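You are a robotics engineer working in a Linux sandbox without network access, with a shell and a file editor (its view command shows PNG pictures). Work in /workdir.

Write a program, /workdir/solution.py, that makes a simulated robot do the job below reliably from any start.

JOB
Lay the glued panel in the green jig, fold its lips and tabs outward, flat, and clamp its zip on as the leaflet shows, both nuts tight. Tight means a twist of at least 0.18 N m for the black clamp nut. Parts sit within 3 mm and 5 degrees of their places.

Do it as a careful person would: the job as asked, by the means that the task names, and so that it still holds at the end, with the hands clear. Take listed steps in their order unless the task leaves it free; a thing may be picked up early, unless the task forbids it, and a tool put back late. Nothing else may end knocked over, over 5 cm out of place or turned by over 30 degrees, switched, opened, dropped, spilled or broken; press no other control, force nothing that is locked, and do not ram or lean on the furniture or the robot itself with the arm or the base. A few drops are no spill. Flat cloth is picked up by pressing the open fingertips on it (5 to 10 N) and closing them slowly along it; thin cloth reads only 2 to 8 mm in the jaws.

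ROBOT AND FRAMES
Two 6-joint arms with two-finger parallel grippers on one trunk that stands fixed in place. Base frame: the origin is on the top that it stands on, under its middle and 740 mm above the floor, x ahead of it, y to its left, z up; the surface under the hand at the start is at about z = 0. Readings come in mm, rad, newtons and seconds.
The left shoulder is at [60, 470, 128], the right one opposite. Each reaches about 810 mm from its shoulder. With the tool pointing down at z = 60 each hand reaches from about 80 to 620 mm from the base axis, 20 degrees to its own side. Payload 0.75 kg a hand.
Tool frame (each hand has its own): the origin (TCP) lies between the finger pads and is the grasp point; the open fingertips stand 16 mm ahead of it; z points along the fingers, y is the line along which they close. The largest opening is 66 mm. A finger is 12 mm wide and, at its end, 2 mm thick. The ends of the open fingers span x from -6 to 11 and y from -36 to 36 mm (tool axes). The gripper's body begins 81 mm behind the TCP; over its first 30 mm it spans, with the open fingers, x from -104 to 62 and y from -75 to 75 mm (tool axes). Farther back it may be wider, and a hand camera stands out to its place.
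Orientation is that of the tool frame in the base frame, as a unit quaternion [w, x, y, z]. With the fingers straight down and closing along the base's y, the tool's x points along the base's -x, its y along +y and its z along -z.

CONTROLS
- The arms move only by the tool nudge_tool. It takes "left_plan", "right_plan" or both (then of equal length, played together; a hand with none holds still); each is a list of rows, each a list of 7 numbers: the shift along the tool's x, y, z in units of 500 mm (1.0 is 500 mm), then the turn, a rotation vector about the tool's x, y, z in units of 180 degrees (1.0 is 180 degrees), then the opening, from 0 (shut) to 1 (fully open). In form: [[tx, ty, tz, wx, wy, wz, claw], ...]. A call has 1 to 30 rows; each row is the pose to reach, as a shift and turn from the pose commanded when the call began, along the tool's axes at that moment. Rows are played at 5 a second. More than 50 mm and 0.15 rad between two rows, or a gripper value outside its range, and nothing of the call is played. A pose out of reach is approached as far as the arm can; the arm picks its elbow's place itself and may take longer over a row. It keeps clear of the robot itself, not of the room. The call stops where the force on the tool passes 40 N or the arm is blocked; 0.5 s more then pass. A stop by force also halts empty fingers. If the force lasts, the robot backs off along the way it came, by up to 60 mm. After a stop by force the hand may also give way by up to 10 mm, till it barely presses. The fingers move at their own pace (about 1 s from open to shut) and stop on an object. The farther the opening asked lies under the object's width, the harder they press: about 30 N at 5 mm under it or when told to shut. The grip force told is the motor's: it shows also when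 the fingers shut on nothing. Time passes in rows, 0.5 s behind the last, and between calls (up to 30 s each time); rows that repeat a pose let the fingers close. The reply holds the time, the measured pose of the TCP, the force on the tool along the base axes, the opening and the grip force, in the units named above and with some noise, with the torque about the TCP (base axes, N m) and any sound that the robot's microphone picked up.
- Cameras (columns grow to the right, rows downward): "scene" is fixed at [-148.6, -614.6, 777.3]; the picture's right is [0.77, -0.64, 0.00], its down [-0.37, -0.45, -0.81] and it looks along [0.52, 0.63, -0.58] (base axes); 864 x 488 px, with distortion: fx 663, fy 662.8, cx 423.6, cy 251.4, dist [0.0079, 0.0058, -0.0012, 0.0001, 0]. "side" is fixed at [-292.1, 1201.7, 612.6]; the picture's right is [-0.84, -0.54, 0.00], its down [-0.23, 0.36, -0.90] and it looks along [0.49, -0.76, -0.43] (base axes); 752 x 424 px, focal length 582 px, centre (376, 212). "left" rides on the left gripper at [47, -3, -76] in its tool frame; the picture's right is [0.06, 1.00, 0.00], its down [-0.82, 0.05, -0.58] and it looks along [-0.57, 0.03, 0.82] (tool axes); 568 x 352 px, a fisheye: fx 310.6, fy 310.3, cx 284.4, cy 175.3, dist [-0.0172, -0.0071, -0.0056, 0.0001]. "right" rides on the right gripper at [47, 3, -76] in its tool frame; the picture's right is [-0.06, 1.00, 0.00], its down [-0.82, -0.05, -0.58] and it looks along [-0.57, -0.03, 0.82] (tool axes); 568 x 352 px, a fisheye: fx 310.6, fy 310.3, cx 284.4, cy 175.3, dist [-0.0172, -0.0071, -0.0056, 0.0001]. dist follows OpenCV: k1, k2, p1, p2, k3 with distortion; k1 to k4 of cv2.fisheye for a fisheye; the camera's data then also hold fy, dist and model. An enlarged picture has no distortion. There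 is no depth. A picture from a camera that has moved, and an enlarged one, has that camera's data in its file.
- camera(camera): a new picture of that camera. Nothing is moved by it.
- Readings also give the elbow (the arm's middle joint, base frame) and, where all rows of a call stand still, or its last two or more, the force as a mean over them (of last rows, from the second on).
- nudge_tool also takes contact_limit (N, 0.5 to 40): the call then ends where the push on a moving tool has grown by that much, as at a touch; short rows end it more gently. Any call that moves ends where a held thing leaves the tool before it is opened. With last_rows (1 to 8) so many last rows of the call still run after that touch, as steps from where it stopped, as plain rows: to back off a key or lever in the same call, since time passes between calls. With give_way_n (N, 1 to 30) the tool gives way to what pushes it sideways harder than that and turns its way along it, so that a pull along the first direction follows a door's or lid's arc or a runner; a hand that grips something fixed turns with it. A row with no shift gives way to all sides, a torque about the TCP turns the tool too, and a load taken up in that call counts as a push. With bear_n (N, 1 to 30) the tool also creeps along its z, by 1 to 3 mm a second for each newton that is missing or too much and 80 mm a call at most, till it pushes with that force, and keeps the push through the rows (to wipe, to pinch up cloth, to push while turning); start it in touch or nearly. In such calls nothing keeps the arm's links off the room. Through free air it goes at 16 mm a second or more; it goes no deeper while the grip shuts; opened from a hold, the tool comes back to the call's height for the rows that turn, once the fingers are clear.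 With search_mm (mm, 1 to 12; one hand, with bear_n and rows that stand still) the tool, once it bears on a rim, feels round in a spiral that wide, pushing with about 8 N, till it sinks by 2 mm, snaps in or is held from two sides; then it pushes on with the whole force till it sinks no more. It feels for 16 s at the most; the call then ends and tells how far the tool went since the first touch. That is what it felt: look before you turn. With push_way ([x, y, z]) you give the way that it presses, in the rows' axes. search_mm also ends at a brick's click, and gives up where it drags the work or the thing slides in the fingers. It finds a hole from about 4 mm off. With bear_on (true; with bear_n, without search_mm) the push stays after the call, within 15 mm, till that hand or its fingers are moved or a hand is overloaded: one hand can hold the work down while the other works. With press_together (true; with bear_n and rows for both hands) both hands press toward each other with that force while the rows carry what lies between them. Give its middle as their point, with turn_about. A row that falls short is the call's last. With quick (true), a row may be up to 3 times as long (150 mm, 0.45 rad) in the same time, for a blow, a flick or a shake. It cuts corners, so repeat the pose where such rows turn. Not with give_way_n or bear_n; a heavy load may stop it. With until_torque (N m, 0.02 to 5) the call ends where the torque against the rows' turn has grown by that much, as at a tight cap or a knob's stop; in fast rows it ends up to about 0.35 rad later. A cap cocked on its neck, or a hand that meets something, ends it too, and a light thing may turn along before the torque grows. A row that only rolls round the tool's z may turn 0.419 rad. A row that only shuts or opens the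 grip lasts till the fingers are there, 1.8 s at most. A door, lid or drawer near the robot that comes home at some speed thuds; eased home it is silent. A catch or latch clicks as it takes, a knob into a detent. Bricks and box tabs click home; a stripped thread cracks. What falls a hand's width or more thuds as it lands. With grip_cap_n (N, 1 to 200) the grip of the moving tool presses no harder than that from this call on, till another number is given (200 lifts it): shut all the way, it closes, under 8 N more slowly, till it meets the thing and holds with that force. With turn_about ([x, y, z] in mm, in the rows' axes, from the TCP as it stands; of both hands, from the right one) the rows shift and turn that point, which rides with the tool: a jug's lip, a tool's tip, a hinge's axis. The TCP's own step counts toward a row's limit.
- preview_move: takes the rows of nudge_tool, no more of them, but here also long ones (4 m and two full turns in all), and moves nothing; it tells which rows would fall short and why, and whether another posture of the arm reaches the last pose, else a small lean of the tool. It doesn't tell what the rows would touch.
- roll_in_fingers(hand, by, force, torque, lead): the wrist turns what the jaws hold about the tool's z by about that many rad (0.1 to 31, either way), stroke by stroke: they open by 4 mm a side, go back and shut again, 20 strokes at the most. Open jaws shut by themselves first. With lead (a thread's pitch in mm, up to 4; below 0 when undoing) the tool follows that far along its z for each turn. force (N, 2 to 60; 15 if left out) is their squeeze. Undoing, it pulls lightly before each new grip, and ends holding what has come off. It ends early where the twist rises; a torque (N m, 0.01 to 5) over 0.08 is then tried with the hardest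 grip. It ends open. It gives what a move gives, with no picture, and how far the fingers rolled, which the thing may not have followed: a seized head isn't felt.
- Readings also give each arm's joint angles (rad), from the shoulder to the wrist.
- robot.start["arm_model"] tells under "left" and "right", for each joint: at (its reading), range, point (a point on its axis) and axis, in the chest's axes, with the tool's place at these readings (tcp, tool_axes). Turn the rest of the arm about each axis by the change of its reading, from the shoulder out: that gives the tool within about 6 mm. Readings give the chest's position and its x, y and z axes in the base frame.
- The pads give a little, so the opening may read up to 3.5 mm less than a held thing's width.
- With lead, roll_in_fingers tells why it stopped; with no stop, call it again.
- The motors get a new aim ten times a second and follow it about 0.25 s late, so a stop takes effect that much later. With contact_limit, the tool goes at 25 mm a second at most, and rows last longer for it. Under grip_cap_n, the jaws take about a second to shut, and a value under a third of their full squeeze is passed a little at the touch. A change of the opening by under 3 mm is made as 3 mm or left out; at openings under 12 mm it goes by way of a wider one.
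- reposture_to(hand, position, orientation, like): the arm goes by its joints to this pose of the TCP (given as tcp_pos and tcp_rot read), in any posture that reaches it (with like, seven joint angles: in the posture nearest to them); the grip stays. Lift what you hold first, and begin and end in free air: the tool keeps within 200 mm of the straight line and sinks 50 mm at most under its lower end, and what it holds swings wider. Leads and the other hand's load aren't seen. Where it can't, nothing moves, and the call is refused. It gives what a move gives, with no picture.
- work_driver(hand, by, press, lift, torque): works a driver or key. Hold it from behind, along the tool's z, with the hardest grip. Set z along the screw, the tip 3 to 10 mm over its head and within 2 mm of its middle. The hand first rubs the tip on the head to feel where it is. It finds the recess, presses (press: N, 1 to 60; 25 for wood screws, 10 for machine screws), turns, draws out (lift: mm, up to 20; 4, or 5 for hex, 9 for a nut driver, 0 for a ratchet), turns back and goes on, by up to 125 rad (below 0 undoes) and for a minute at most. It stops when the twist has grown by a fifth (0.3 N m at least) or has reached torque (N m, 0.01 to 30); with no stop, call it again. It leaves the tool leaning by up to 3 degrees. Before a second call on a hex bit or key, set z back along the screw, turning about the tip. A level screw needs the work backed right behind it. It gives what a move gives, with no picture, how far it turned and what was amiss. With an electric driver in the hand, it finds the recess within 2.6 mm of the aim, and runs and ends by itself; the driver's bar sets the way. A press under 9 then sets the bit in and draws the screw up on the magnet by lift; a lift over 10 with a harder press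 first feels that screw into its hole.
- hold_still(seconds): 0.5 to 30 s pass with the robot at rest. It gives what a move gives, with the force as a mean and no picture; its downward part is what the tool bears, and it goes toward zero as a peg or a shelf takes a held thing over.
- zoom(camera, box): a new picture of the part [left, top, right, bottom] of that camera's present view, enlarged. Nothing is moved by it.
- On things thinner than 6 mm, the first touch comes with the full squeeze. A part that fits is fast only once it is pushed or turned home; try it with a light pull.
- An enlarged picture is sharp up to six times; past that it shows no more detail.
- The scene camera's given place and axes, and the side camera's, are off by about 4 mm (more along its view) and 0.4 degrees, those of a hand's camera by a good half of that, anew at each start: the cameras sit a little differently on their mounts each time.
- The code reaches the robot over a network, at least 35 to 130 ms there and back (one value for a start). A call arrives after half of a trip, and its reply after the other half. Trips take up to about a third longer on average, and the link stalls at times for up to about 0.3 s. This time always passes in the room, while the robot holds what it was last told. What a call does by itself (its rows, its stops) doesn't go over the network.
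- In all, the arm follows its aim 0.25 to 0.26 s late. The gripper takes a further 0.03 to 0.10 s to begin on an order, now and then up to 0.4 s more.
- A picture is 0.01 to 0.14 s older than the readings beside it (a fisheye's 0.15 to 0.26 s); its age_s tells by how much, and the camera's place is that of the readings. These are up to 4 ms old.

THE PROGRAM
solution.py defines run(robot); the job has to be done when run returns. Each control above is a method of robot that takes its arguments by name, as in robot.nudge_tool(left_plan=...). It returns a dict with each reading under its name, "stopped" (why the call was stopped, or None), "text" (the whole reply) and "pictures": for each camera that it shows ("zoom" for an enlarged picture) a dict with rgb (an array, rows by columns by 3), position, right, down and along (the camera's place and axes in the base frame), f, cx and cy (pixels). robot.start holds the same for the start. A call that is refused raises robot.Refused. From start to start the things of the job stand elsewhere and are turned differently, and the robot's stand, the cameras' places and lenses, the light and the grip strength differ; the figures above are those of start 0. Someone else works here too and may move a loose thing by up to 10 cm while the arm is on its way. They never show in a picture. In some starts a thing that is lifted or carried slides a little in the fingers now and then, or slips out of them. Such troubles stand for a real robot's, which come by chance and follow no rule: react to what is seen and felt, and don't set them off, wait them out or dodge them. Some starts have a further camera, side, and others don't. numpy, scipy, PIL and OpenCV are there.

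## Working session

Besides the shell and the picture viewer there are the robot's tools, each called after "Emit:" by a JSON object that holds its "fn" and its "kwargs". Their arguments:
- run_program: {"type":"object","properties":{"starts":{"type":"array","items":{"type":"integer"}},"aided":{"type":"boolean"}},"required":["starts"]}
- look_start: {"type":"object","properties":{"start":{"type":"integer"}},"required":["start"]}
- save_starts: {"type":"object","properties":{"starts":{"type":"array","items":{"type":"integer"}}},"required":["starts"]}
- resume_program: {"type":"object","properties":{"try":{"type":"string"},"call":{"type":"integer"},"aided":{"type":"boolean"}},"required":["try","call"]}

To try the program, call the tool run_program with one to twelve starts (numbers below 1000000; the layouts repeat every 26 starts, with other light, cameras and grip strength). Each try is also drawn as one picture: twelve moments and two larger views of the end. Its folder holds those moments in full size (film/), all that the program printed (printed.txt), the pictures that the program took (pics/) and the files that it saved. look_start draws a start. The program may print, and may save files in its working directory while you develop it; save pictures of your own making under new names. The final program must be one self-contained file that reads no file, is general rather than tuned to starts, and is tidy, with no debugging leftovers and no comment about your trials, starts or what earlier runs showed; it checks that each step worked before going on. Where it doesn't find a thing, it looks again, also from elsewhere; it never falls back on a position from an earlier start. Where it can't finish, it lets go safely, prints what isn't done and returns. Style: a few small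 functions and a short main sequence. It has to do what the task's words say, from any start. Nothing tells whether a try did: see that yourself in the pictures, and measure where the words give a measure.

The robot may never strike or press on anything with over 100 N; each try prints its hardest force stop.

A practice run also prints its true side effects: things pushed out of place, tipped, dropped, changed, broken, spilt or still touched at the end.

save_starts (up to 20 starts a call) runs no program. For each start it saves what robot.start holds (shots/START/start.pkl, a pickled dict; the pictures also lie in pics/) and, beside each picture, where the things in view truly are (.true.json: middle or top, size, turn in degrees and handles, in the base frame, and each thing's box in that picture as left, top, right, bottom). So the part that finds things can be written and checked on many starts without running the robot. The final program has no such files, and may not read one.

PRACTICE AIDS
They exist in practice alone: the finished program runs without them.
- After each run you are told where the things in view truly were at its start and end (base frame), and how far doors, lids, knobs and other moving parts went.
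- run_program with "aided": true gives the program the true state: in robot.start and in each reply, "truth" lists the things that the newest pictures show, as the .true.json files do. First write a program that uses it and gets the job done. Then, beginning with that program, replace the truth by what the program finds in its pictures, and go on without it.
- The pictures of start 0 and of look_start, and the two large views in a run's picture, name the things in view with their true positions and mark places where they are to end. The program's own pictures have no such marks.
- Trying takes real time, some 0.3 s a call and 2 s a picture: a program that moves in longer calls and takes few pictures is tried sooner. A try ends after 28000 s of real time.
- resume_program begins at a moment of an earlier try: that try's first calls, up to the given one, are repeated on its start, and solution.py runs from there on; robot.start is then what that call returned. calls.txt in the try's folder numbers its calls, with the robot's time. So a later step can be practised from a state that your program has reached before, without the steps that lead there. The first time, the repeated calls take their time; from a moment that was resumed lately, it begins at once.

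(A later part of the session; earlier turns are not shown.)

```bash
cd /workdir; cat src/a_base.py src/b_models.py src/c_vision.py
```

```text
"""Zip window job: lay the panel in the jig, fold its flaps, stack zip, frame, pad and bar, tighten the nuts.

Lengths are mm, poses are 4x4 matrices.  Every thing has its own frame: z up from its underside, y along its length.
Models of the things are fitted to the edges in the pictures.  One Kalman filter holds their poses together with the
arms' joint offsets and the cameras' mounting errors, so each picture also calibrates the arm that took it.
"""
from contextlib import suppress

import cv2
import numpy as np
from scipy.spatial import ConvexHull
from scipy.spatial.transform import Rotation

inv = np.linalg.inv
norm = np.linalg.norm
rad = np.radians


class Failed(Exception):
    """A step can't be finished."""


class OutOfReach(Failed):
    """An arm can't get to a pose; it hasn't moved."""


# ---------------------------------------------------------------- geometry

def pose(rotation=None, position=(0, 0, 0)):
    T = np.eye(4)
    T[:3, 3] = position
    if rotation is not None:
        u, _, vt = np.linalg.svd(rotation)
        T[:3, :3] = u @ vt
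    return T


def shift(x=0.0, y=0.0, z=0.0):
    return pose(None, (x, y, z))


def turn(axis, degrees):
    return pose(Rotation.from_euler(axis, degrees, degrees=True).as_matrix())


def from_step(step):
    """Pose from a shift and a rotation vector."""
    T = shift(*step[:3])
    T[:3, :3] = cv2.Rodrigues(np.array(step[3:], float))[0]
    return T


def to_step(T):
    return np.r_[T[:3, 3], Rotation.from_matrix(T[:3, :3]).as_rotvec()]


def apply(T, points):
    return np.asarray(points, float) @ T[:3, :3].T + T[:3, 3]


def adjoint(T):
    R = T[:3, :3]
    return np.block([[R, np.cross(T[:3, 3], R.T).T], [np.zeros((3, 3)), R]])


def yaw_of(T):
    return np.degrees(np.arctan2(T[1, 0], T[0, 0]))


def tilt_of(T):
    return np.degrees(np.arccos(np.clip(abs(T[2, 2]), 0, 1)))


def wrap(degrees, period=360):
    return (degrees + period / 2) % period - period / 2


def level(T, z):
    """The pose laid flat at height z."""
    return shift(T[0, 3], T[1, 3], z) @ turn('z', yaw_of(T))


def between(A, B, part):
    return A @ from_step(part * to_step(inv(A) @ B))


def rectangle(half_x, half_y, x=0.0, y=0.0, radius=0.0):
    """Counter-clockwise outline, with rounded corners if a radius is given."""
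    outline = []
    for k, (sx, sy) in enumerate([(1, 1), (-1, 1), (-1, -1), (1, -1)]):
        for a in rad(90 * k + np.linspace(0, 90, 7 if radius else 1)):
            outline.append((x + sx * (half_x - radius) + radius * np.cos(a),
                            y + sy * (half_y - radius) + radius * np.sin(a)))
    return np.array(outline)


def circle(radius, x=0.0, y=0.0, corners=12):
    a = np.arange(corners) * 2 * np.pi / corners
    return np.c_[x + radius * np.cos(a), y + radius * np.sin(a)]


def lifted(outline, z):
    return np.c_[outline, np.full(len(outline), float(z))]


# ---------------------------------------------------------------- what the things look like

def ramp(value, low, high):
    return np.clip((value - low) / (high - low), 0, 1)


# How well a pixel fits a colour.  The arguments are logarithms relative to the table's colour:
# brightness, red over green, blue over green.
COLOURS = {
    'green': lambda l, r, b: ramp(-r, .10, .22) * ramp(-r - b, .08, .22) * ramp(-l, .05, .25),
    'red': lambda l, r, b: ramp(r, .38, .55) * ramp(r + b, .2, .4),
    'black': lambda l, r, b: ramp(-l, .65, .95) * (1 - ramp(abs(r), .14, .26)),
    'grey': lambda l, r, b: ramp(-l, .4, .6) * (1 - ramp(abs(r), .12, .22)),
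    'charcoal': lambda l, r, b: COLOURS['grey'](l, r, b) * ramp(np.maximum(b, -.2 * l - .15), .03, .08),
    'pale': lambda l, r, b: ramp(b - r, .03, .09) * ramp(l, -.6, -.4) * ramp(b, -.02, .03),
    'white': lambda l, r, b: ramp(l + 1.5 * b, .08, .22) * ramp(l, -.15, 0),
    'metal': lambda l, r, b: ramp(b - r, .01, .06) * ramp(l, -.85, -.6) * ramp(r, -.2, -.12),
    'dark': lambda l, r, b: ramp(-l, .5, .8),
    'bright': lambda l, r, b: ramp(l, -1.0, -.7),
}
SHADES = {'black': -1, 'grey': -1, 'metal': 1}        # darker than their own shadows; lighter than the grey panel


class Outline:
    """Edges of an upright prism, with a colour on their left.  Seen sides of a solid one count as that colour."""

    def __init__(self, corners, top, colour, bottom=None, closed=True, beyond=None, spacing=4.0):
        corners = np.array([(*corner, top)[:3] for corner in corners], float)
        self.bottom, self.colour, self.beyond = bottom, colour, beyond
        points, ways = [], []
        for a, b in list(zip(corners, np.roll(corners, -1, 0)))[:None if closed else -1]:
            count = max(1, int(norm(b - a) / spacing), min(12, int(norm(b - a) / 2.5)))
            points += [a + (b - a) * (k + .5) / count for k in range(count)]
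            ways += [(b - a) / norm(b - a)] * count
        self.points, self.ways = np.array(points), np.array(ways)
        self.ends = abs(self.ways[:, 0]) > .7

    def seen_from(self, eye):
        points = self.points.copy()
        if self.bottom is not None:
            points[np.cross(eye - points, self.ways)[:, 2] > 0, 2] = self.bottom
        return points


class Model:
    def __init__(self, name, colour, corners, height, outlines, hole=None):
        self.name, self.colour, self.corners, self.height = name, colour, np.array(corners), height
        self.outlines, self.hole = outlines, hole
        self.hull = ConvexHull(np.r_[lifted(corners, 0), lifted(corners, height)]).equations


JIG_TOP, REST_TOP, STUD_Y, STUD_TOP, BLOCK_TOP = 20.0, 14.0, 135.0, 53.4, 31.3
WINDOW_X = 30.5                                       # from the middle of the panel to that of its window


def jig_model():
    corners = [(53.3, -155.5), (53.3, 155.5), (-114.3, 155.5), (-114.3, 40.5), (-70.3, 40.5), (-70.3, -40.5),
               (-114.3, -40.5), (-114.3, -155.5)]
    outlines = [Outline(corners, JIG_TOP - .5, 'green', 0, beyond='bright')]
    for s in (1, -1):
        block = s * np.array([(-22, 107), (-22, 149), (22, 149), (22, 107)])
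        outlines.append(Outline(block, BLOCK_TOP, 'green', closed=False, beyond='bright'))
        outlines += [Outline(circle(4.85, x, s * 142)[::-1], JIG_TOP + .5, 'green', beyond='bright')
                     for x in (-100.5, 39.5)]
    return Model('jig', 'green', corners, JIG_TOP, outlines)


def strip_model(name, colour, half_x, half_y, height, solid, slot=None, holes=()):
    corners = rectangle(half_x, half_y)
    outlines = [Outline(corners, height, colour, 0 if solid else None)] + [Outline(h[::-1], height, colour) for h in holes]
    return Model(name, colour.split()[0], corners, height, outlines, slot)


def panel_model():
    corners = rectangle(69.5, 105, radius=22)
    return Model('panel', 'pale', corners, 1.2, [Outline(corners, 1.2, 'pale')], rectangle(6.5, 86, WINDOW_X))


def nut_model():
    return Model('nut', 'charcoal', circle(14), 15, [Outline(circle(13.72, corners=24), 14.3, 'grey', .7)])


def fingertips_model():
    """The inner edges of the fully open fingers, in the tool's frame."""
    edge = np.array([(7.6, 33.1, 16), (-1.6, 33.1, 16), (-8.4, 34.9, -4)])
    outlines = [Outline(corners, 0, 'dark', closed=False, spacing=9) for corners in (edge, edge[::-1] * (1, -1, 1))]
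    return Model('fingertips', 'dark', rectangle(5, 33), 16, outlines)


JIG, PANEL, NUT, FINGERTIPS = jig_model(), panel_model(), nut_model(), fingertips_model()
POCKET = Model('pocket', None, rectangle(18, 8, 0, 119), BLOCK_TOP, [])
SLOT = rectangle(5.8, 85)
ZIP = strip_model('zip', 'black', 15, 116, 1, True)
FRAME = strip_model('frame', 'white pale', 17, 98, 2, True, SLOT, [SLOT])
PAD = strip_model('pad', 'red', 14.7, 116, 6, True, SLOT)
BAR = strip_model('bar', 'metal', 16, 149, 8, False, holes=[circle(3.5, 0, y) for y in (STUD_Y, -STUD_Y)])

# The finger on the tool's +y side, measured from the inner edge of its tip.
TIP_X, TIP_Z = 3.0, 16.0
FINGER = ConvexHull([(TIP_X + s * x, y, z) for s in (1, -1) for x, y, z in
                     [(5.2, 0, TIP_Z), (5.2, 1.5, TIP_Z), (29, 4, -46), (29, 22, -46), (32, 4, -54), (32, 23, -54),
                      (22, 5, -81), (22, 23, -81)]]).equations


# ---------------------------------------------------------------- pictures

class Picture:
    """One picture with its lens.  Camera axes: x right, y down, z along the view."""

    def __init__(self, data):
        self.lens = {k: v for k, v in data.items() if k != 'rgb'}
        self.told = pose(np.c_[data['right'], data['down'], data['along']], data['position'])
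        self.rgb = cv2.GaussianBlur(np.asarray(data['rgb'], np.float32), (0, 0), .6)
        self.size = np.array(self.rgb.shape[1::-1])
        self.tones, self.maps = None, {}

    def project(self, points):
        lens, (x, y, z) = self.lens, np.moveaxis(points, -1, 0)
        k, r = lens.get('dist', np.zeros(5)), np.maximum(np.hypot(x, y), 1e-9)
        if lens.get('model') == 'fisheye':
            t = np.minimum(np.arctan2(r, z), 1.4)
            s = t * (1 + k[0] * t ** 2 + k[1] * t ** 4 + k[2] * t ** 6 + k[3] * t ** 8) / r
            a, b = x * s, y * s
        else:
            a, b = x / np.maximum(z, .2 * r), y / np.maximum(z, .2 * r)
            r2 = np.minimum(a * a + b * b, 1)
            s = 1 + k[0] * r2 + k[1] * r2 ** 2 + k[4] * r2 ** 3
            a, b = (a * s + 2 * k[2] * a * b + k[3] * (r2 + 2 * a * a),
                    b * s + 2 * k[3] * a * b + k[2] * (r2 + 2 * b * b))
        return np.stack([lens['cx'] + lens['f'] * a, lens['cy'] + lens.get('fy', lens['f']) * b], -1)

    def rays(self, pixels):
        """Approximate directions of view."""
        a, b = np.moveaxis((pixels - (self.lens['cx'], self.lens['cy'])) / self.lens['f'], -1, 0)
        if self.lens.get('model') != 'fisheye':
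            return np.stack([a, b, np.ones_like(a)], -1)
        r, k = np.maximum(np.hypot(a, b), 1e-9), self.lens['dist']
        t = r / (1 + k[0] * r ** 2 + k[1] * r ** 4 + k[2] * r ** 6)
        return np.stack([a * np.sin(t) / r, b * np.sin(t) / r, np.cos(t)], -1)

    @staticmethod
    def sample(image, pixels):
        pixels = pixels.astype(np.float32)
        return cv2.remap(image, pixels[..., 0], pixels[..., 1], cv2.INTER_LINEAR)

    def table_colour(self):
        """The commonest bright colour on the table's plane."""
        grid = np.mgrid[100:560:8, -350:520:8, 0:1].reshape(3, -1).T
        pixels = self.project(apply(inv(self.told), grid))
        colours = self.sample(self.rgb, pixels[None, ((pixels > 1) & (pixels < self.size - 2)).all(1)])[0] + 1
        colours = colours[colours.mean(1) > .7 * np.percentile(colours.mean(1), 85)]
        hues = np.log(colours[:, [0, 2]] / colours[:, [1]])
        near = norm(hues[:, None] - hues[None, ::3], axis=2) < .03
        return np.median(colours[::3][near[near.sum(1).argmax()]], 0)

    def balance(self, table):
        scaled = (self.rgb + 6) / (table + 6).astype(np.float32)
        red, green, blue = np.moveaxis(np.log(scaled), -1, 0)
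        self.tones = (np.log(scaled.mean(2)), red - green, blue - green)

    def colour(self, name):
        if name not in self.maps:
            self.maps[name] = COLOURS[name](*self.tones).astype(np.float32)
        return self.maps[name]

    def clear_of(self, solids, margin=1.5):
        """1 where none of the solids (pose in camera axes, hull planes) is in view."""
        grid = np.stack(np.meshgrid(np.arange(1.5, self.size[0], 4), np.arange(1.5, self.size[1], 4)), -1)
        rays, clear = self.rays(grid), np.ones(grid.shape[:2], np.float32)
        for T, planes in solids:
            rate = rays @ (T[:3, :3] @ planes[:, :3].T)
            reach = -(planes[:, :3] @ inv(T)[:3, 3] + planes[:, 3] - margin) / np.where(rate == 0, 1e-9, rate)
            clear[np.where(rate < 0, reach, 0).max(-1) < np.where(rate >= 0, reach, np.inf).min(-1)] = 0
        return cv2.resize(cv2.erode(clear, None), tuple(self.size), interpolation=cv2.INTER_NEAREST)

    def find_edges(self, outline, pixels, normals, reach, clear):
        """Along each normal, the strongest edge with the outline's colour on its inner side only."""
        steps = np.arange(-np.ceil(reach.max()) - 3, np.ceil(reach.max()) + 3.1, .5)
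        lines = pixels[:, None] + steps[:, None] * normals[:, None]
        along = (normals[:, ::-1] * (1, -1))[:, None]

        def profile(image):
            return sum(self.sample(image, lines + k * along) for k in (-1, 0, 1)) / 3

        rgb, free = profile(self.rgb), profile(clear) > .99
        colours = np.array([profile(self.colour(name)) for name in outline.colour.split()])
        slope = norm(rgb[:, 7:-5] - rgb[:, 5:-7], axis=2)
        contrast = (colours[..., 1:-11] - colours[..., 11:-1]).max(0)
        if outline.colour in SHADES:
            light = profile(self.tones[0]) * SHADES[outline.colour]
            contrast = np.maximum(contrast, colours[0, :, 1:-11] * ramp(light[:, 3:-9] - light[:, 9:-3], .08, .22))
        score = slope * np.clip(contrast - .3, 0, .5) * 2 * free[:, :-12] * free[:, 12:]
        if outline.beyond:
            score *= profile(self.colour(outline.beyond))[:, 11:-1]
        steps = steps[6:-6]
        score *= (slope >= np.roll(slope, 1, 1)) & (slope >= np.roll(slope, -1, 1)) & (abs(steps) <= reach[:, None])
        score *= np.exp(-.5 * (steps / reach[:, None]) ** 2)
        i, j = np.arange(len(score)), score[:, 1:-1].argmax(1) + 1
        before, peak, after = slope[i, j - 1], slope[i, j], slope[i, j + 1]
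        offsets = steps[j] + np.clip(.25 * (before - after) / (before - 2 * peak + after - 1e-6), -.25, .25)
        middle = len(steps) // 2
        return offsets, score[i, j] > 2.5, free[:, middle] & free[:, middle + 12]


# ---------------------------------------------------------------- what the robot believes

class Belief:
    """Joint covariance of the small errors of everything that is estimated; each part owns a block of it.

    The first entry is the swell: by how many pixels blur moves a thing's edges outward in the picture at hand."""

    def __init__(self):
        self.parts, self.cov = [], np.zeros((1, 1))

    def add(self, part, spread):
        start = len(self.cov)
        self.cov = np.pad(self.cov, (0, len(spread)))
        part.block = np.arange(start, len(self.cov))
        self.parts.append(part)
        self.loosen(part.block, spread)

    def loosen(self, block, spread, keep=0.0):
        """Keep only a share of what is known about a block."""
        self.cov[block, :] *= keep
        self.cov[:, block] *= keep
        self.cov[block, block] += (1 - keep ** 2) * np.square(spread)

    def correct(self, step):
        for part in self.parts:
            part.correct(step[part.block])

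    def gain(self, rates, noise):
        return self.cov @ rates.T @ inv(rates @ self.cov @ rates.T + np.diag(np.square(noise)))

    def observe(self, indices, values, noise):
        """Learn that some of the errors have these values, unless that is most unlikely."""
        if values @ np.linalg.solve(self.cov[np.ix_(indices, indices)] + np.diag(np.square(noise)), values) > 20:
            return False
        gain = self.gain(np.eye(len(self.cov))[indices], noise)
        self.cov = self.cov - gain @ self.cov[indices]
        self.correct(gain @ values)
        return True


class Thing:
    """A thing's pose: in the base frame, or in the tool frame of the hand that holds it."""

    def __init__(self, belief, model):
        self.belief, self.model, self.name = belief, model, model.name
        self.local, self.holder, self.known = np.eye(4), None, False
        belief.add(self, np.zeros(6))

    @property
    def pose(self):
        return self.holder.tool() @ self.local if self.holder else self.local

    @property
    def solid(self):
        return self.pose, self.model.hull

    def put(self, local, spread, holder=None):
        """Spread: mm along its x, y, z, then degrees about them."""
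        self.local, self.holder, self.known = local, holder, True
        self.belief.loosen(self.block, np.r_[spread[:3], rad(spread[3:])])

    def correct(self, step):
        self.local = self.local @ from_step(step)

    def reverse(self):
        """It lies the other way round."""
        self.local, signs = self.local @ turn('z', 180), np.ones(len(self.belief.cov))
        signs[self.block] = (-1, -1, 1, -1, -1, 1)
        self.belief.cov = self.belief.cov * np.outer(signs, signs)

    def doubt(self, spread):
        """It may have moved by about so much."""
        self.belief.cov[self.block, self.block] += np.square(np.r_[spread[:3], rad(spread[3:])])

    def rests_at(self, z):
        """Whether it seems to lie flat at this height; if so, take it that it does."""
        step = to_step(inv(self.local) @ level(self.local, z))[2:5]
        return self.belief.observe(self.block[2:5], step, [.2, rad(.1), rad(.2)])


class Camera:
    """A fixed camera; its mounting error is estimated."""

    def __init__(self, robot, belief, name):
        self.robot, self.belief, self.name = robot, belief, name
        self.mount, self.table = np.eye(4), Picture(robot.start['pictures'][name]).table_colour()
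        belief.add(self, self.first_spread())

    def first_spread(self):
        return np.r_[4, 4, 7, rad([.4, .4, .4])]

    def correct(self, step):
        self.mount = self.mount @ from_step(step)

    def take(self):
        picture = Picture(self.robot.camera(camera=self.name)['pictures'][self.name])
        picture.balance(self.table)
        return picture

    def eye(self, picture):
        return picture.told @ self.mount

    def blockers(self):
        return []

    def sensitivity(self, picture, thing):
        """How the errors move a thing in the camera's axes."""
        rates = np.zeros((6, len(self.belief.cov)))
        rates[:, self.block[:6]] = -np.eye(6)
        rates[:, thing.block] = adjoint(inv(self.eye(picture)) @ thing.pose)
        return rates


def clear_view(camera, picture, solids):
    eye = inv(camera.eye(picture))
    return picture.clear_of([(eye @ T, planes) for T, planes in solids])


def match_edges(camera, picture, thing, clear, cov, widest):
    """The thing's edges as found in the picture: rates, offsets from the model (px), and which are found, in view, ends."""
    T, rates = inv(camera.eye(picture)) @ thing.pose, camera.sensitivity(picture, thing)
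    matches = []
    for outline in thing.model.outlines:
        points = apply(T, outline.seen_from(inv(T)[:3, 3]))
        pixels = picture.project(points)
        slopes = np.stack([picture.project(points + .1 * e) - pixels for e in np.eye(3)], -1) / .1
        ways = np.einsum('nij,nj->ni', slopes, outline.ways @ T[:3, :3].T)
        normals = ways[:, ::-1] * (-1, 1) / (norm(ways, axis=1, keepdims=True) + 1e-9)
        inside = ((pixels > -widest) & (pixels < picture.size + widest)).all(1) & (points[:, 2] > 10)
        if inside.any():
            pull = np.einsum('ni,nij->nj', normals, slopes)[inside]
            rows = np.c_[pull, np.cross(points[inside], pull)] @ rates
            rows[:, 0] = 1
            reach = np.clip(3 * np.sqrt(abs(((rows @ cov) * rows).sum(1))) + .4 * widest, 2.5, widest)
            edges = picture.find_edges(outline, pixels[inside], normals[inside], reach, clear)
            matches.append((rows, *edges, outline.ends[inside]))
    if not matches:
        return np.zeros((0, len(cov))), np.zeros(0), *np.zeros((3, 0), bool)
    return [np.concatenate(column) for column in zip(*matches)]


def fit(camera, picture, thing, covers=(), first_step=None, least=.45, widest=30):
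    """Update the belief so that the thing's model lies on the picture's edges, which fingers and covers may hide.

    Returns the share of its edges that were found; if it doesn't fit, that is 0 and the belief stays."""
    belief = camera.belief
    belief.loosen([0], [.3])
    total = np.zeros(len(belief.cov)) if first_step is None else first_step.copy()
    belief.correct(total)
    clear = clear_view(camera, picture, list(covers) + camera.blockers() * (thing.model is not FINGERTIPS))
    for reach in [r for r in (30, 22, 16, 11, 8, 6, 4, 3, 2.5, 2.5) if r <= widest]:
        rows, offsets, found, shown, ends = match_edges(camera, picture, thing, clear, belief.cov, reach)
        offsets, step = offsets - total[0], np.zeros(len(total))
        for scale in (reach / 2, reach / 4, reach / 5):
            weights = found / (1 + ((offsets - rows @ step) / scale) ** 2) / max(reach / 3, 1) ** 2
            system = np.eye(len(total)) + belief.cov @ (rows.T * weights) @ rows
            step = np.linalg.solve(system, belief.cov @ (rows.T * weights) @ (offsets + rows @ total)) - total
        belief.correct(step)
        total += step
    surprise = total @ np.linalg.solve(belief.cov + 1e-10 * np.eye(len(total)), total)
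    hits = found & (abs(offsets - rows @ step) < 1)
    camera.report = f'{surprise:.1f} {hits.sum()}/{shown.sum()} e{hits[ends].sum()}/{shown[ends].sum()} s{total[0]:.2f}'  #DEV
    shares = [hits[group].sum() / shown[group].sum() for group in (ends, ~ends) if shown[group].sum() > 3]
    if surprise > 60 or hits.sum() < 8 or sum(shares) <= least * len(shares) or hits[ends].sum() < .3 * shown[ends].sum() - 1.5:
        belief.correct(-total)
        return 0.0
    cov = np.linalg.solve(system, belief.cov)
    belief.cov = (cov + cov.T) / 2
    return sum(shares) / len(shares)


def candidates(camera, picture, model, z, centre, radius, yaws, count):
    """Poses at height z, within a radius of a centre, at which the picture shows the model's colour and outline."""
    cell = 1.0 if model is NUT else 2.5
    half = int((abs(model.corners).max() * 1.3 + 14) / cell)
    span = np.arange(-int(radius / cell) - half, int(radius / cell) + half + 1) * cell
    xs, ys = np.meshgrid(centre[0] + span, centre[1] + span)
    eye = inv(camera.eye(picture))
    pixels = picture.project(apply(eye, np.stack([xs, ys, np.full_like(xs, z + model.height * .6)], -1)))
    clear = picture.sample(clear_view(camera, picture, camera.blockers()), pixels)
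    votes = (2 * picture.sample(picture.colour(model.colour), pixels) - 1) * clear
    best, best_yaw = np.full(xs.shape, -9.0), np.zeros(xs.shape)
    for yaw in yaws:
        body = np.zeros((2 * half + 1,) * 2, np.uint8)
        for outline, value in ((model.corners, 1), (model.hole, 0)):
            if outline is not None:
                corners = (apply(turn('z', yaw), lifted(outline, 0))[:, :2] / cell + half) * 16
                cv2.fillPoly(body, [corners.astype(np.int32)], value, shift=4)
        grown = cv2.dilate(body, cv2.getStructuringElement(cv2.MORPH_ELLIPSE, (2 * int(12 / cell) + 1,) * 2)) - body
        score = cv2.filter2D(votes, -1, body / body.sum() - grown / grown.sum(), borderType=cv2.BORDER_CONSTANT) / 2
        best_yaw[score > best] = yaw
        best = np.maximum(best, score)
    best[np.hypot(xs - centre[0], ys - centre[1]) > radius] = -9
    poses = []
    while len(poses) < count and best.max() > .25:
        k = np.unravel_index(best.argmax(), best.shape)
        poses.append(shift(xs[k], ys[k], z) @ turn('z', best_yaw[k]))
        camera.scores = ([] if len(poses) == 1 else camera.scores) + [round(float(best[k]), 2)]  #DEV
        best[np.hypot(xs - xs[k], ys - ys[k]) < 26] = -9
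    return poses


def step_to_see(camera, picture, thing, seen):
    """The likeliest correction of the belief that makes the thing appear at the pose where it is seen."""
    rates = (adjoint(inv(thing.pose) @ camera.eye(picture)) @ camera.sensitivity(picture, thing))[[0, 1, 5]]
    return camera.belief.gain(rates, [1, 1, rad(1)]) @ to_step(inv(thing.pose) @ seen)[[0, 1, 5]]


def look_up(camera, picture, image, points):
    """The image's values at a grid of points (base frame); not a number where they are hidden."""
    pixels = picture.project(apply(inv(camera.eye(picture)), points))
    values = picture.sample(image, pixels)
    values[picture.sample(clear_view(camera, picture, camera.blockers()), pixels) < .99] = np.nan
    return values
```

```bash
cd /workdir; cat src/d_arm.py src/e_find.py
```

```text
# ---------------------------------------------------------------- arms

DOWN = turn('y', 180)
JOINTS = [0, 1, 3, 4, 5, 6]                           # the readings' third joint doesn't exist on these arms
LOOSE = rad([.05, .08, .1, .1, .15, .1])              # part of the joints' error that changes with the posture
MAX_OPENING = 66.0
WRIST, ARM_LENGTH = 200.0, 606.0                      # from the wrist to the TCP, and from the shoulder to the wrist
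SAFE_HEIGHT = 85.0                                    # fingertips at this height pass over all but the leaflet
LEAFLET_FOOT, LEAFLET_SLOPE = 180.0, .7               # it stands behind the jig, at this x or more, and leans back


class Arm(Camera):
    """An arm with its hand camera.  Poses are those of the true tool, with the joints' offsets taken into account."""

    def __init__(self, robot, belief, name, jig):
        super().__init__(robot, belief, name)
        self.jig, model = jig, robot.start['arm_model'][name]
        self.axes = np.array(model['axis'])[JOINTS]
        self.axes /= norm(self.axes, axis=1, keepdims=True)
        self.pivots = np.array(model['point'])[JOINTS] + robot.start['chest position']
        self.home = np.array(model['at'])[JOINTS]
        self.home_tool = pose(np.array(model['tool_axes']).T, np.add(model['tcp'], robot.start['chest position']))
        self.limits = np.array(model['range'])[JOINTS]
        self.offsets, self.loose = np.zeros(6), np.zeros(6)
        self.bias = np.zeros(6)
        self.opening = MAX_OPENING
        self.read(robot.start)
        self.command, self.pictured = self.joints, self.joints
        self.on_tool = inv(self.forward(self.joints)[0]) @ Picture(robot.start['pictures'][name]).told
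        self.tips = Thing(belief, FINGERTIPS)

    def first_spread(self):
        return np.r_[2, 2, 3, rad([.25] * 3), rad([1.5, 1.2, 1.2, 2.5, 2, 2.5]), LOOSE]

    def correct(self, step):
        super().correct(step[:6])
        self.offsets, self.loose = self.offsets + step[6:12], self.loose + step[12:]

    def forward(self, joints):
        """The tool's pose and each joint's twist in the base frame."""
        T, twists = np.eye(4), []
        for axis, pivot, angle in zip(self.axes, self.pivots, joints - self.home):
            way = T[:3, :3] @ axis
            twists.append(np.r_[np.cross(apply(T, pivot), way), way])
            T = T @ shift(*pivot) @ from_step(np.r_[0, 0, 0, axis * angle]) @ shift(*-pivot)
        return T @ self.home_tool, np.array(twists).T

    def inverse(self, target, joints):
        for _ in range(40):
            T, twists = self.forward(joints)
            step = np.linalg.solve(adjoint(inv(T)) @ twists, to_step(inv(T) @ target))
            joints = joints + step * min(1, .3 / (abs(step).max() + 1e-12))
            if abs(step).max() < 1e-4:
                return joints
        return None

    def read(self, reply):
        """The joint angles are told coarsely; the tool's pose refines them."""
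        w, x, y, z = reply[self.name + '_tcp_rot']
        told = pose(Rotation.from_quat([x, y, z, w]).as_matrix(), reply[self.name + '_tcp_pos'])
        joints = np.array(reply[self.name + '_joint angles'])[JOINTS]
        T, twists = self.forward(joints)
        weights = np.r_[[rad(.5)] * 3, [1] * 3]
        rows = weights[:, None] * (adjoint(inv(T)) @ twists)
        self.joints = joints + np.linalg.solve(rows.T @ rows + np.eye(6), rows.T @ (weights * to_step(inv(T) @ told)))
        self.width = reply[self.name + '_gripper_width']
        self.force = np.array(reply[self.name + '_contact_force'])  #DEV
        self.twist = reply[self.name + '_wrist_torque'][2]
        self.reply = reply

    def error(self):
        return self.offsets + self.loose

    def tool(self):
        return self.forward(self.joints + self.error())[0]

    def take(self):
        keep = np.exp(-norm(self.joints - self.pictured) / .3 - .05)
        self.belief.loosen(self.block[12:], LOOSE, keep)
        self.loose, self.pictured = self.loose * keep, self.joints
        picture = super().take()
        if not self.tips.known and self.width > MAX_OPENING - .3:
            self.tips.put(np.eye(4), [.4, .15, .2, .2, .4, .2], self)
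            self.tips.known = fit(self, picture, self.tips, least=.7) > 0
            note('tips', self.name, self.report, self.tips.known, st(self.mount), st(self.tips.local))  #DEV
        return picture

    def eye(self, picture):
        return self.tool() @ self.on_tool @ self.mount

    def blockers(self):
        return [(self.tool() @ np.diag([1, s, 1, 1]) @ shift(y=self.width / 2), FINGER) for s in (1, -1)]

    def sensitivity(self, picture, thing):
        rates = super().sensitivity(picture, thing)
        if thing.holder is not self:
            twists = adjoint(inv(self.eye(picture))) @ self.forward(self.joints + self.error())[1]
            rates[:, self.block[6:]] = -np.c_[twists, twists]
        return rates

    def route(self, targets, pace):
        """Joint readings along straight lines through the targets, one for each row."""
        joints = self.joints + self.error()
        T, path = self.forward(joints)[0], []
        for target in targets:
            step = to_step(inv(T) @ target)
            count = int(np.ceil(max(norm(step[:3]) / pace, norm(step[3:]) / min(.11, pace / 100), 1e-6)))
            for k in range(1, count + 1):
                joints = self.inverse(between(T, target, k / count), joints)
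                if joints is None or not self.allows(joints - self.error()):
                    raise OutOfReach(f"the {self.name} hand can't reach its place")
                path.append(joints - self.error())
            T = target
        return path

    def allows(self, joints, margin=.03):
        return (joints > self.limits[:, 0] + margin).all() and (joints < self.limits[:, 1] - margin).all()

    def azimuth(self, T):
        x, y, _ = apply(T, (0, 0, -WRIST)) - self.pivots[1]
        return np.degrees(np.arctan2(y, x))

    def reaches(self, T, bend=16.0):
        """Whether the tool gets to this pose in the usual posture, with the elbow bent by at least so many degrees."""
        if norm(apply(T, (0, 0, -WRIST)) - self.pivots[1]) > ARM_LENGTH * np.cos(rad(bend) / 2):
            return False
        joints = self.inverse(T, np.array([rad(self.azimuth(T)) * self.axes[0, 2], .2, 1.7, 0, 1.25, 0]))
        return joints is not None and joints[4] > .3 and self.allows(joints - self.error(), .12)

    def raised(self, T):
        """The pose lifted to the safe height, and drawn toward the shoulder as far as the arm needs it."""
        behind = (inv(self.jig.pose) @ T)[0, 3] - LEAFLET_FOOT if self.jig.known else -np.inf
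        height = np.clip(90 + behind / LEAFLET_SLOPE, SAFE_HEIGHT, 185)
        T = shift(z=max(0, height - apply(T, (0, 0, TIP_Z))[2])) @ T
        out = apply(T, (0, 0, -WRIST)) - self.pivots[1]
        spare = np.sqrt(max((ARM_LENGTH - 6) ** 2 - out[2] ** 2, 1)) - norm(out[:2])
        return shift(*out[:2] / norm(out[:2]) * min(spare, 0)) @ T

    def travel(self, target, opening=None, pace=40.0):
        """Go up, across and down, turning the way round that the wrist allows."""
        ends = [self.raised(self.tool()), self.raised(target)]
        first, last = [self.azimuth(T) + wrap(yaw_of(T @ DOWN) - self.azimuth(T)) for T in ends]
        unturned = turn('z', first - last) @ ends[1]
        count, way = int(abs(last - first) / 18) + 1, []
        for part in np.linspace(0, 1, count + 1):
            T = turn('z', part * (last - first)) @ between(ends[0], unturned, part)
            T[:3, 3] = ends[0][:3, 3] + part * (ends[1][:3, 3] - ends[0][:3, 3])
            way.append(self.raised(T))
        self.move(*way, target, pace=pace, opening=opening)

    def friction(self, joints):
        """The command that holds these angles without strain, and how far each joint trails it either way."""
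        reach = norm((self.forward(joints)[0][:3, 3] - self.pivots[0])[:2])
        return joints + self.bias - rad([0, .003 * reach - .6, 0, 0, 0, 0]), rad([.13, .5 + .0012 * reach, .42, .17, .22, .2])

    def send(self, commands, opening=None, **options):
        """Play rows of joint commands.  False if the call was stopped."""
        self.opening = self.opening if opening is None else opening
        claw = float(np.clip(self.opening / MAX_OPENING, 0, 1))
        aims = [self.forward(self.command)[0]]
        for command in commands:
            last, T = aims[-1], self.forward(command)[0]
            step = to_step(inv(last) @ T)
            count = int(max(norm(step[:3]) / 48, norm(step[3:]) / .145)) + 1
            aims += [between(last, T, k / count) for k in range(1, count + 1)]
        for k in range(0, len(aims) - 1, 30):
            rows = [to_step(inv(aims[k]) @ T) / (500, 500, 500, np.pi, np.pi, np.pi) for T in aims[k + 1:k + 31]]
            self.read(self.robot.nudge_tool(**{self.name + '_plan': [[*row.tolist(), claw] for row in rows]}, **options))
            if self.reply['stopped']:
                self.command = self.joints
                return False
        self.command = commands[-1]
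        return True

    def follow(self, path, opening=None, free=True, **options):
        """Go through joint readings, leading each joint by its friction.  In free air, learn from where it ends."""
        start, commands = self.joints, []
        lead = self.command - self.friction(start)[0]
        for last, joints in zip([start] + path, path):
            middle, play = self.friction(joints)
            lead = np.clip(lead + (joints - last) * play / rad(.04), -play, play)
            commands.append(middle + lead)
        done = self.send(commands + [commands[-1], commands[-1], middle] * free, opening, **options)
        if done and free:
            self.bias += (joints - self.joints) * (abs(lead) >= play) * (.8 if norm(joints - start) > .1 else .4)
        return done

    def move(self, *targets, pace=40.0, opening=None, free=True):
        if not self.follow(self.route(targets, pace), opening, free):
            raise Failed(f'the {self.name} hand was stopped: {self.reply["stopped"]}')

    def touch(self, target):
        """Go to the target in short steps, or till the hand is held back; then it stops pushing."""
        start = self.tool()
        way, slack = (target - start)[:3, 3], rad(.7) * norm((start[:3, 3] - self.pivots[0])[:2])
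        aim = done = 0
        while done < norm(way) - 1:
            aim += min(3.5, norm(way) - done)
            self.follow(self.route([between(start, target, aim / norm(way))], 2), free=False)
            before, done = done, (self.tool() - start)[:3, 3] @ way / norm(way)
            note('  touch', round(aim, 1), round(done, 1), self.force)  #DEV
            if self.reply['stopped'] or (aim - done > slack and done - before < 1.8):
                break
        self.send([self.friction(self.joints)[0]])

    def settle(self, target, within=.5, levers=(40, 40, 120), tries=6):
        """Bring the fingertips to the target.  Joints stick and jump, so small errors are left to the wrist."""
        weights = np.r_[1, 1, .4, levers]
        for _ in range(tries):
            T, twists = self.forward(self.joints + self.error())
            tip = inv(T @ shift(z=TIP_Z))
            miss, rates = to_step(tip @ target @ shift(z=TIP_Z)), adjoint(tip) @ twists
            if norm(weights * miss) < within:
                break
            used = (abs(np.linalg.solve(rates, miss)) > rad(.2)) | (np.arange(6) > 2)
            step = np.zeros(6)
            step[used] = np.linalg.lstsq(weights[:, None] * rates[:, used], weights * miss, rcond=None)[0]
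            step[abs(step) < rad(.05)] = 0
            if not step.any() or not self.follow([self.joints + step]):
                break

    def roll(self, angle, **options):
        """Turn the wrist alone, clockwise as seen from behind the tool.  False if the call was stopped."""
        count = int(abs(angle) / .4) + 1
        rows = [[0, 0, 0, 0, 0, float(angle * k / count / np.pi), self.opening / MAX_OPENING] for k in range(1, count + 1)]
        self.read(self.robot.nudge_tool(**{self.name + '_plan': rows}, **options))
        self.command = self.joints if self.reply['stopped'] else self.command - np.eye(6)[5] * angle
        return not self.reply['stopped']

    def grip(self, opening, rows=4, **options):
        self.send([self.command] * rows, opening, **options)

    def holds(self, width):
        return self.opening == 0 and abs(self.width - width + 1) < 3.5


# ---------------------------------------------------------------- finding things

TABLE_MIDDLE, TABLE_RADIUS = (330, 150), 480
SEEN_SPREAD = [15, 15, 6, 3, 2, 5]


class Bench:
    """The cameras, the arms and the things, with all that is believed about them."""

    def __init__(self, robot):
        self.robot, self.belief = robot, Belief()
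        self.scene = Camera(robot, self.belief, 'scene')
        self.jig, self.panel, self.zip, self.frame, self.pad, self.bar, *self.nuts = [
            Thing(self.belief, model) for model in (JIG, PANEL, ZIP, FRAME, PAD, BAR, NUT, NUT)]
        self.left, self.right = [Arm(robot, self.belief, name, self.jig) for name in ('left', 'right')]
        self.stack, self.origins = set(), {}              # the things that are in place; where each first lay

    def park(self, arm):
        place = fingertips(shift(*arm.pivots[0][:2]), x=230, z=190)
        if norm(arm.tool()[:3, 3] - place[:3, 3]) > 40:
            arm.travel(place, MAX_OPENING)

    def use(self, arm):
        """The other arm gets out of the way."""
        self.park(self.left if arm is self.right else self.right)
        return arm

    def over_jig(self, point):
        return outside_jig(apply(inv(self.jig.pose), point)) < 0

    def fit_jig(self, arm, picture, thing=None, **options):
        covers = [part.solid for part in self.stack | {thing} if part]
        seen = fit(arm, picture, self.jig, covers, **options)
        note('jig', arm.report)  #DEV
        return seen

    def fit_thing(self, camera, picture, thing, **options):
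        """The black zip's ends can't be told from the shadows in the pockets."""
        shadows = [(self.jig.pose @ turn('z', yaw), POCKET.hull) for yaw in (0, 180) if thing.model is ZIP]
        return fit(camera, picture, thing, [] if thing.holder else shadows, **options)

    def arm_for(self, point):
        return self.use(self.left if point[1] > -25 or norm((point - self.left.pivots[0])[:2]) < 560 else self.right)


def outside_jig(point):
    """How far a point (in the jig's frame) lies outside the jig's outline."""
    return -cv2.pointPolygonTest(JIG.corners.astype(np.float32), (float(point[0]), float(point[1])), True)


def fingertips(T, x=0.0, y=0.0, z=0.0, yaw=0.0, lean=0.0):
    """The tool's pose with its fingertips at a point of T.  At yaw 0 the camera looks toward x, and the wrist leans so."""
    return T @ shift(x, y, z) @ turn('z', yaw) @ turn('y', lean) @ DOWN @ shift(-TIP_X, 0, -TIP_Z)


def go_to_view(arm, T, height, yaws):
    """Look at the origin of T from above, leaning toward the shoulder where it is far."""
    way = np.degrees(np.arctan2(*(T[:3, 3] - arm.pivots[0])[1::-1]))
    for lean in range(0, 61, 10):
        for yaw in sorted(yaws, key=lambda yaw: abs(wrap(yaw_of(T) + yaw - way))):
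            leaning = shift(*T[:3, 3]) @ turn('z', way) @ turn('y', -lean)
            view = fingertips(leaning, z=height, yaw=yaw_of(T) + yaw - way)
            if arm.reaches(view, 25):
                return arm.travel(arm.raised(view), MAX_OPENING)
    raise OutOfReach('a thing lies too far away')


def lookouts(bench):
    """Cameras that show the table from one place after another."""
    for arm in (bench.right, bench.left):
        bench.park(arm)
    yield bench.scene
    for arm, x, y in [(bench.left, 260, 250), (bench.left, 380, 380), (bench.right, 280, -100)]:
        for yaw in (0, -45, -90, -135, 45, 90, 135):
            with suppress(OutOfReach):
                go_to_view(bench.use(arm), shift(x, y), 210, [yaw])
            yield arm


def sightings(camera, picture, thing, z, centre, radius, count=4):
    """Poses at which the thing's outline may be in the picture, the best first."""
    model = thing.model
    yaws = {JIG: range(-45, 46, 5), PANEL: range(-180, 180, 6), NUT: [0]}.get(model, range(-90, 90, 5))
    return candidates(camera, picture, model, z, centre, radius, yaws, count)


def leans(thing):
    return tilt_of(thing.pose) > 25


def recognise(bench, camera, picture, thing, T, least):
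    """How well the thing fits the picture, beginning at the pose T.  One nut isn't taken for the other."""
    thing.put(T, {JIG: [15, 15, .1, .02, .02, 4], NUT: [15, 15, 7, .1, .1, .1]}.get(thing.model, SEEN_SPREAD))
    thing.doubt([0, 0, 0, 0, 10 * leans(thing), 0])
    share = bench.fit_thing(camera, picture, thing, least=least, widest=8 if camera is bench.scene else 22)
    others = [nut for nut in bench.nuts if nut.known and nut is not thing and thing.model is NUT]
    thing.known = share > 0 and all(norm((nut.pose - thing.pose)[:2, 3]) > 24 for nut in others)
    note('recognise', thing.name, camera.name, camera.report, thing.known, st(thing.local))  #DEV
    return share * thing.known


def slider_end(arm, picture, zip_):
    """1 or -1 for the end of the zip that has the slider, which is wider than the teeth; 0 if it can't be told."""
    widths = []
    for side in (1, -1):
        points = [[(x, side * y, 3) for x in np.arange(-11, 11.1, .5)] for y in range(73, 81)]
        across = look_up(arm, picture, picture.rgb, apply(zip_.pose, points)).mean(0)
        contrast = np.maximum(norm(across - np.median(across[np.r_[:6, -6:0]], 0), axis=1) - 2, 0)
        widths.append(.5 * contrast.sum() / max(contrast.max(), 6))
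    note('slider', widths)  #DEV
    return int(np.sign(widths[0] - widths[1])) if abs(widths[0] - widths[1]) > 1.8 else 0


def examine(bench, thing):
    """Measure the pose of a thing from close above the place where it is thought to be."""
    for _ in range(3):
        expected = level(thing.pose, thing.pose[2, 3])
        arm = bench.arm_for(expected[:3, 3])
        if thing.model is NUT:
            go_to_view(arm, expected, 110, range(0, 360, 30))
        else:
            go_to_view(arm, expected, 140, [0, 180])
        picture = arm.take()
        bench.fit_jig(arm, picture, thing, widest=11)
        flat = [expected] + sightings(arm, picture, thing, expected[2, 3], expected[:2, 3], 120)
        leaning = [T @ turn('y', roll) for T in flat[:2] for roll in (35, -35, 60, -60)]
        guesses = [(.85, flat + leaning)] * (thing.model in (PAD, BAR)) + [(.6, flat)]
        found = any(recognise(bench, arm, picture, thing, T, least) for least, poses in guesses for T in poses)
        show(arm, picture, [bench.jig, thing], 'examine_' + thing.name)  #DEV
        if not found:
            break
        moved = to_step(inv(expected) @ thing.pose)
        if norm(moved[:2]) < 25 and abs(wrap(np.degrees(moved[5]), 180)) < 25:
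            if not bench.over_jig(thing.pose[:3, 3]):
                thing.rests_at(0 if thing.model is NUT or thing.pose[2, 3] < REST_TOP / 2 else REST_TOP)
            if thing.model is not ZIP:
                return True
            end = slider_end(arm, picture, thing)
            if end < 0:
                thing.reverse()
            if end:
                return True
    thing.known = False
    return False


def look_aslant(bench, thing):
    """A second view of a thing in the jig, which tells how high its ends lie."""
    arm = bench.use(bench.left)
    arm.travel(fingertips(bench.jig.pose @ shift(0, 0, JIG_TOP) @ turn('y', -25), x=15, z=125), MAX_OPENING)
    picture = arm.take()
    bench.fit_jig(arm, picture, thing, widest=11)
    seen = bench.fit_thing(arm, picture, thing, widest=16)
    note('aslant', thing.name, arm.report, seen)  #DEV
    show(arm, picture, [bench.jig, thing], 'aslant_' + thing.name)  #DEV
    return seen


def locate(bench, thing):
    """Find a thing: where it was, else wherever a camera shows its like."""
    if thing.known and examine(bench, thing):
        return
    tried = []
    for camera in lookouts(bench):
        picture = camera.take()
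        z, least = (0, .6) if thing.model is NUT else (REST_TOP, .35)
        fits = [(recognise(bench, camera, picture, thing, T, least), thing.pose)
                for T in sightings(camera, picture, thing, z, TABLE_MIDDLE, TABLE_RADIUS, 8)]
        best = [T for share, T in sorted(fits, key=lambda entry: -entry[0])[:3] if share]
        for T in sorted(best, key=lambda T: bench.over_jig(T[:3, 3])):
            if all(norm((T - other)[:2, 3]) > 60 for other in tried):
                tried.append(T)
                thing.put(T, SEEN_SPREAD)
                with suppress(OutOfReach):
                    if examine(bench, thing):
                        return
    thing.known = False
    raise Failed(f'the {thing.name} was not found')


def calibrate(bench, arm, views):
    """Learn the arm's offsets from pictures of the jig."""
    jig, good = bench.jig, 0
    bench.use(arm)
    for x, y, height, yaw in views:
        go_to_view(arm, jig.pose @ shift(x, y), height, [yaw, yaw + 180])
        picture = arm.take()
        seen = candidates(arm, picture, JIG, 0, jig.pose[:2, 3], 40, yaw_of(jig.pose) + np.arange(-8, 9, 1.5), 1)
        steps = [step_to_see(arm, picture, jig, T) for T in seen if not good] + [None]
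        good += any(bench.fit_jig(arm, picture, first_step=step) for step in steps)
        note('calibrate', arm.name, arm.report, good, st(jig.local), np.degrees(arm.offsets), st(arm.mount))  #DEV
        show(arm, picture, [jig], 'calibrate')  #DEV
    if good < 2:
        raise Failed(f"the {arm.name} hand's camera doesn't make out the jig")


def survey(bench):
    """Find the jig and calibrate both arms on it."""
    for camera in lookouts(bench):
        picture = camera.take()
        if any(recognise(bench, camera, picture, bench.jig, T, .45)
               for T in sightings(camera, picture, bench.jig, 0, TABLE_MIDDLE, TABLE_RADIUS)):
            break
    else:
        raise Failed('the jig was not found')
    calibrate(bench, bench.left, [(-110, 0, 210, 0), (-70, -10, 130, 45), (-80, 0, 110, -30), (-60, 70, 150, -90),
                                  (-20, -90, 90, -90)])
    calibrate(bench, bench.right, [(-60, -100, 200, 90), (-40, -120, 120, 45), (-20, -110, 100, 135), (0, -90, 90, -70)])
```

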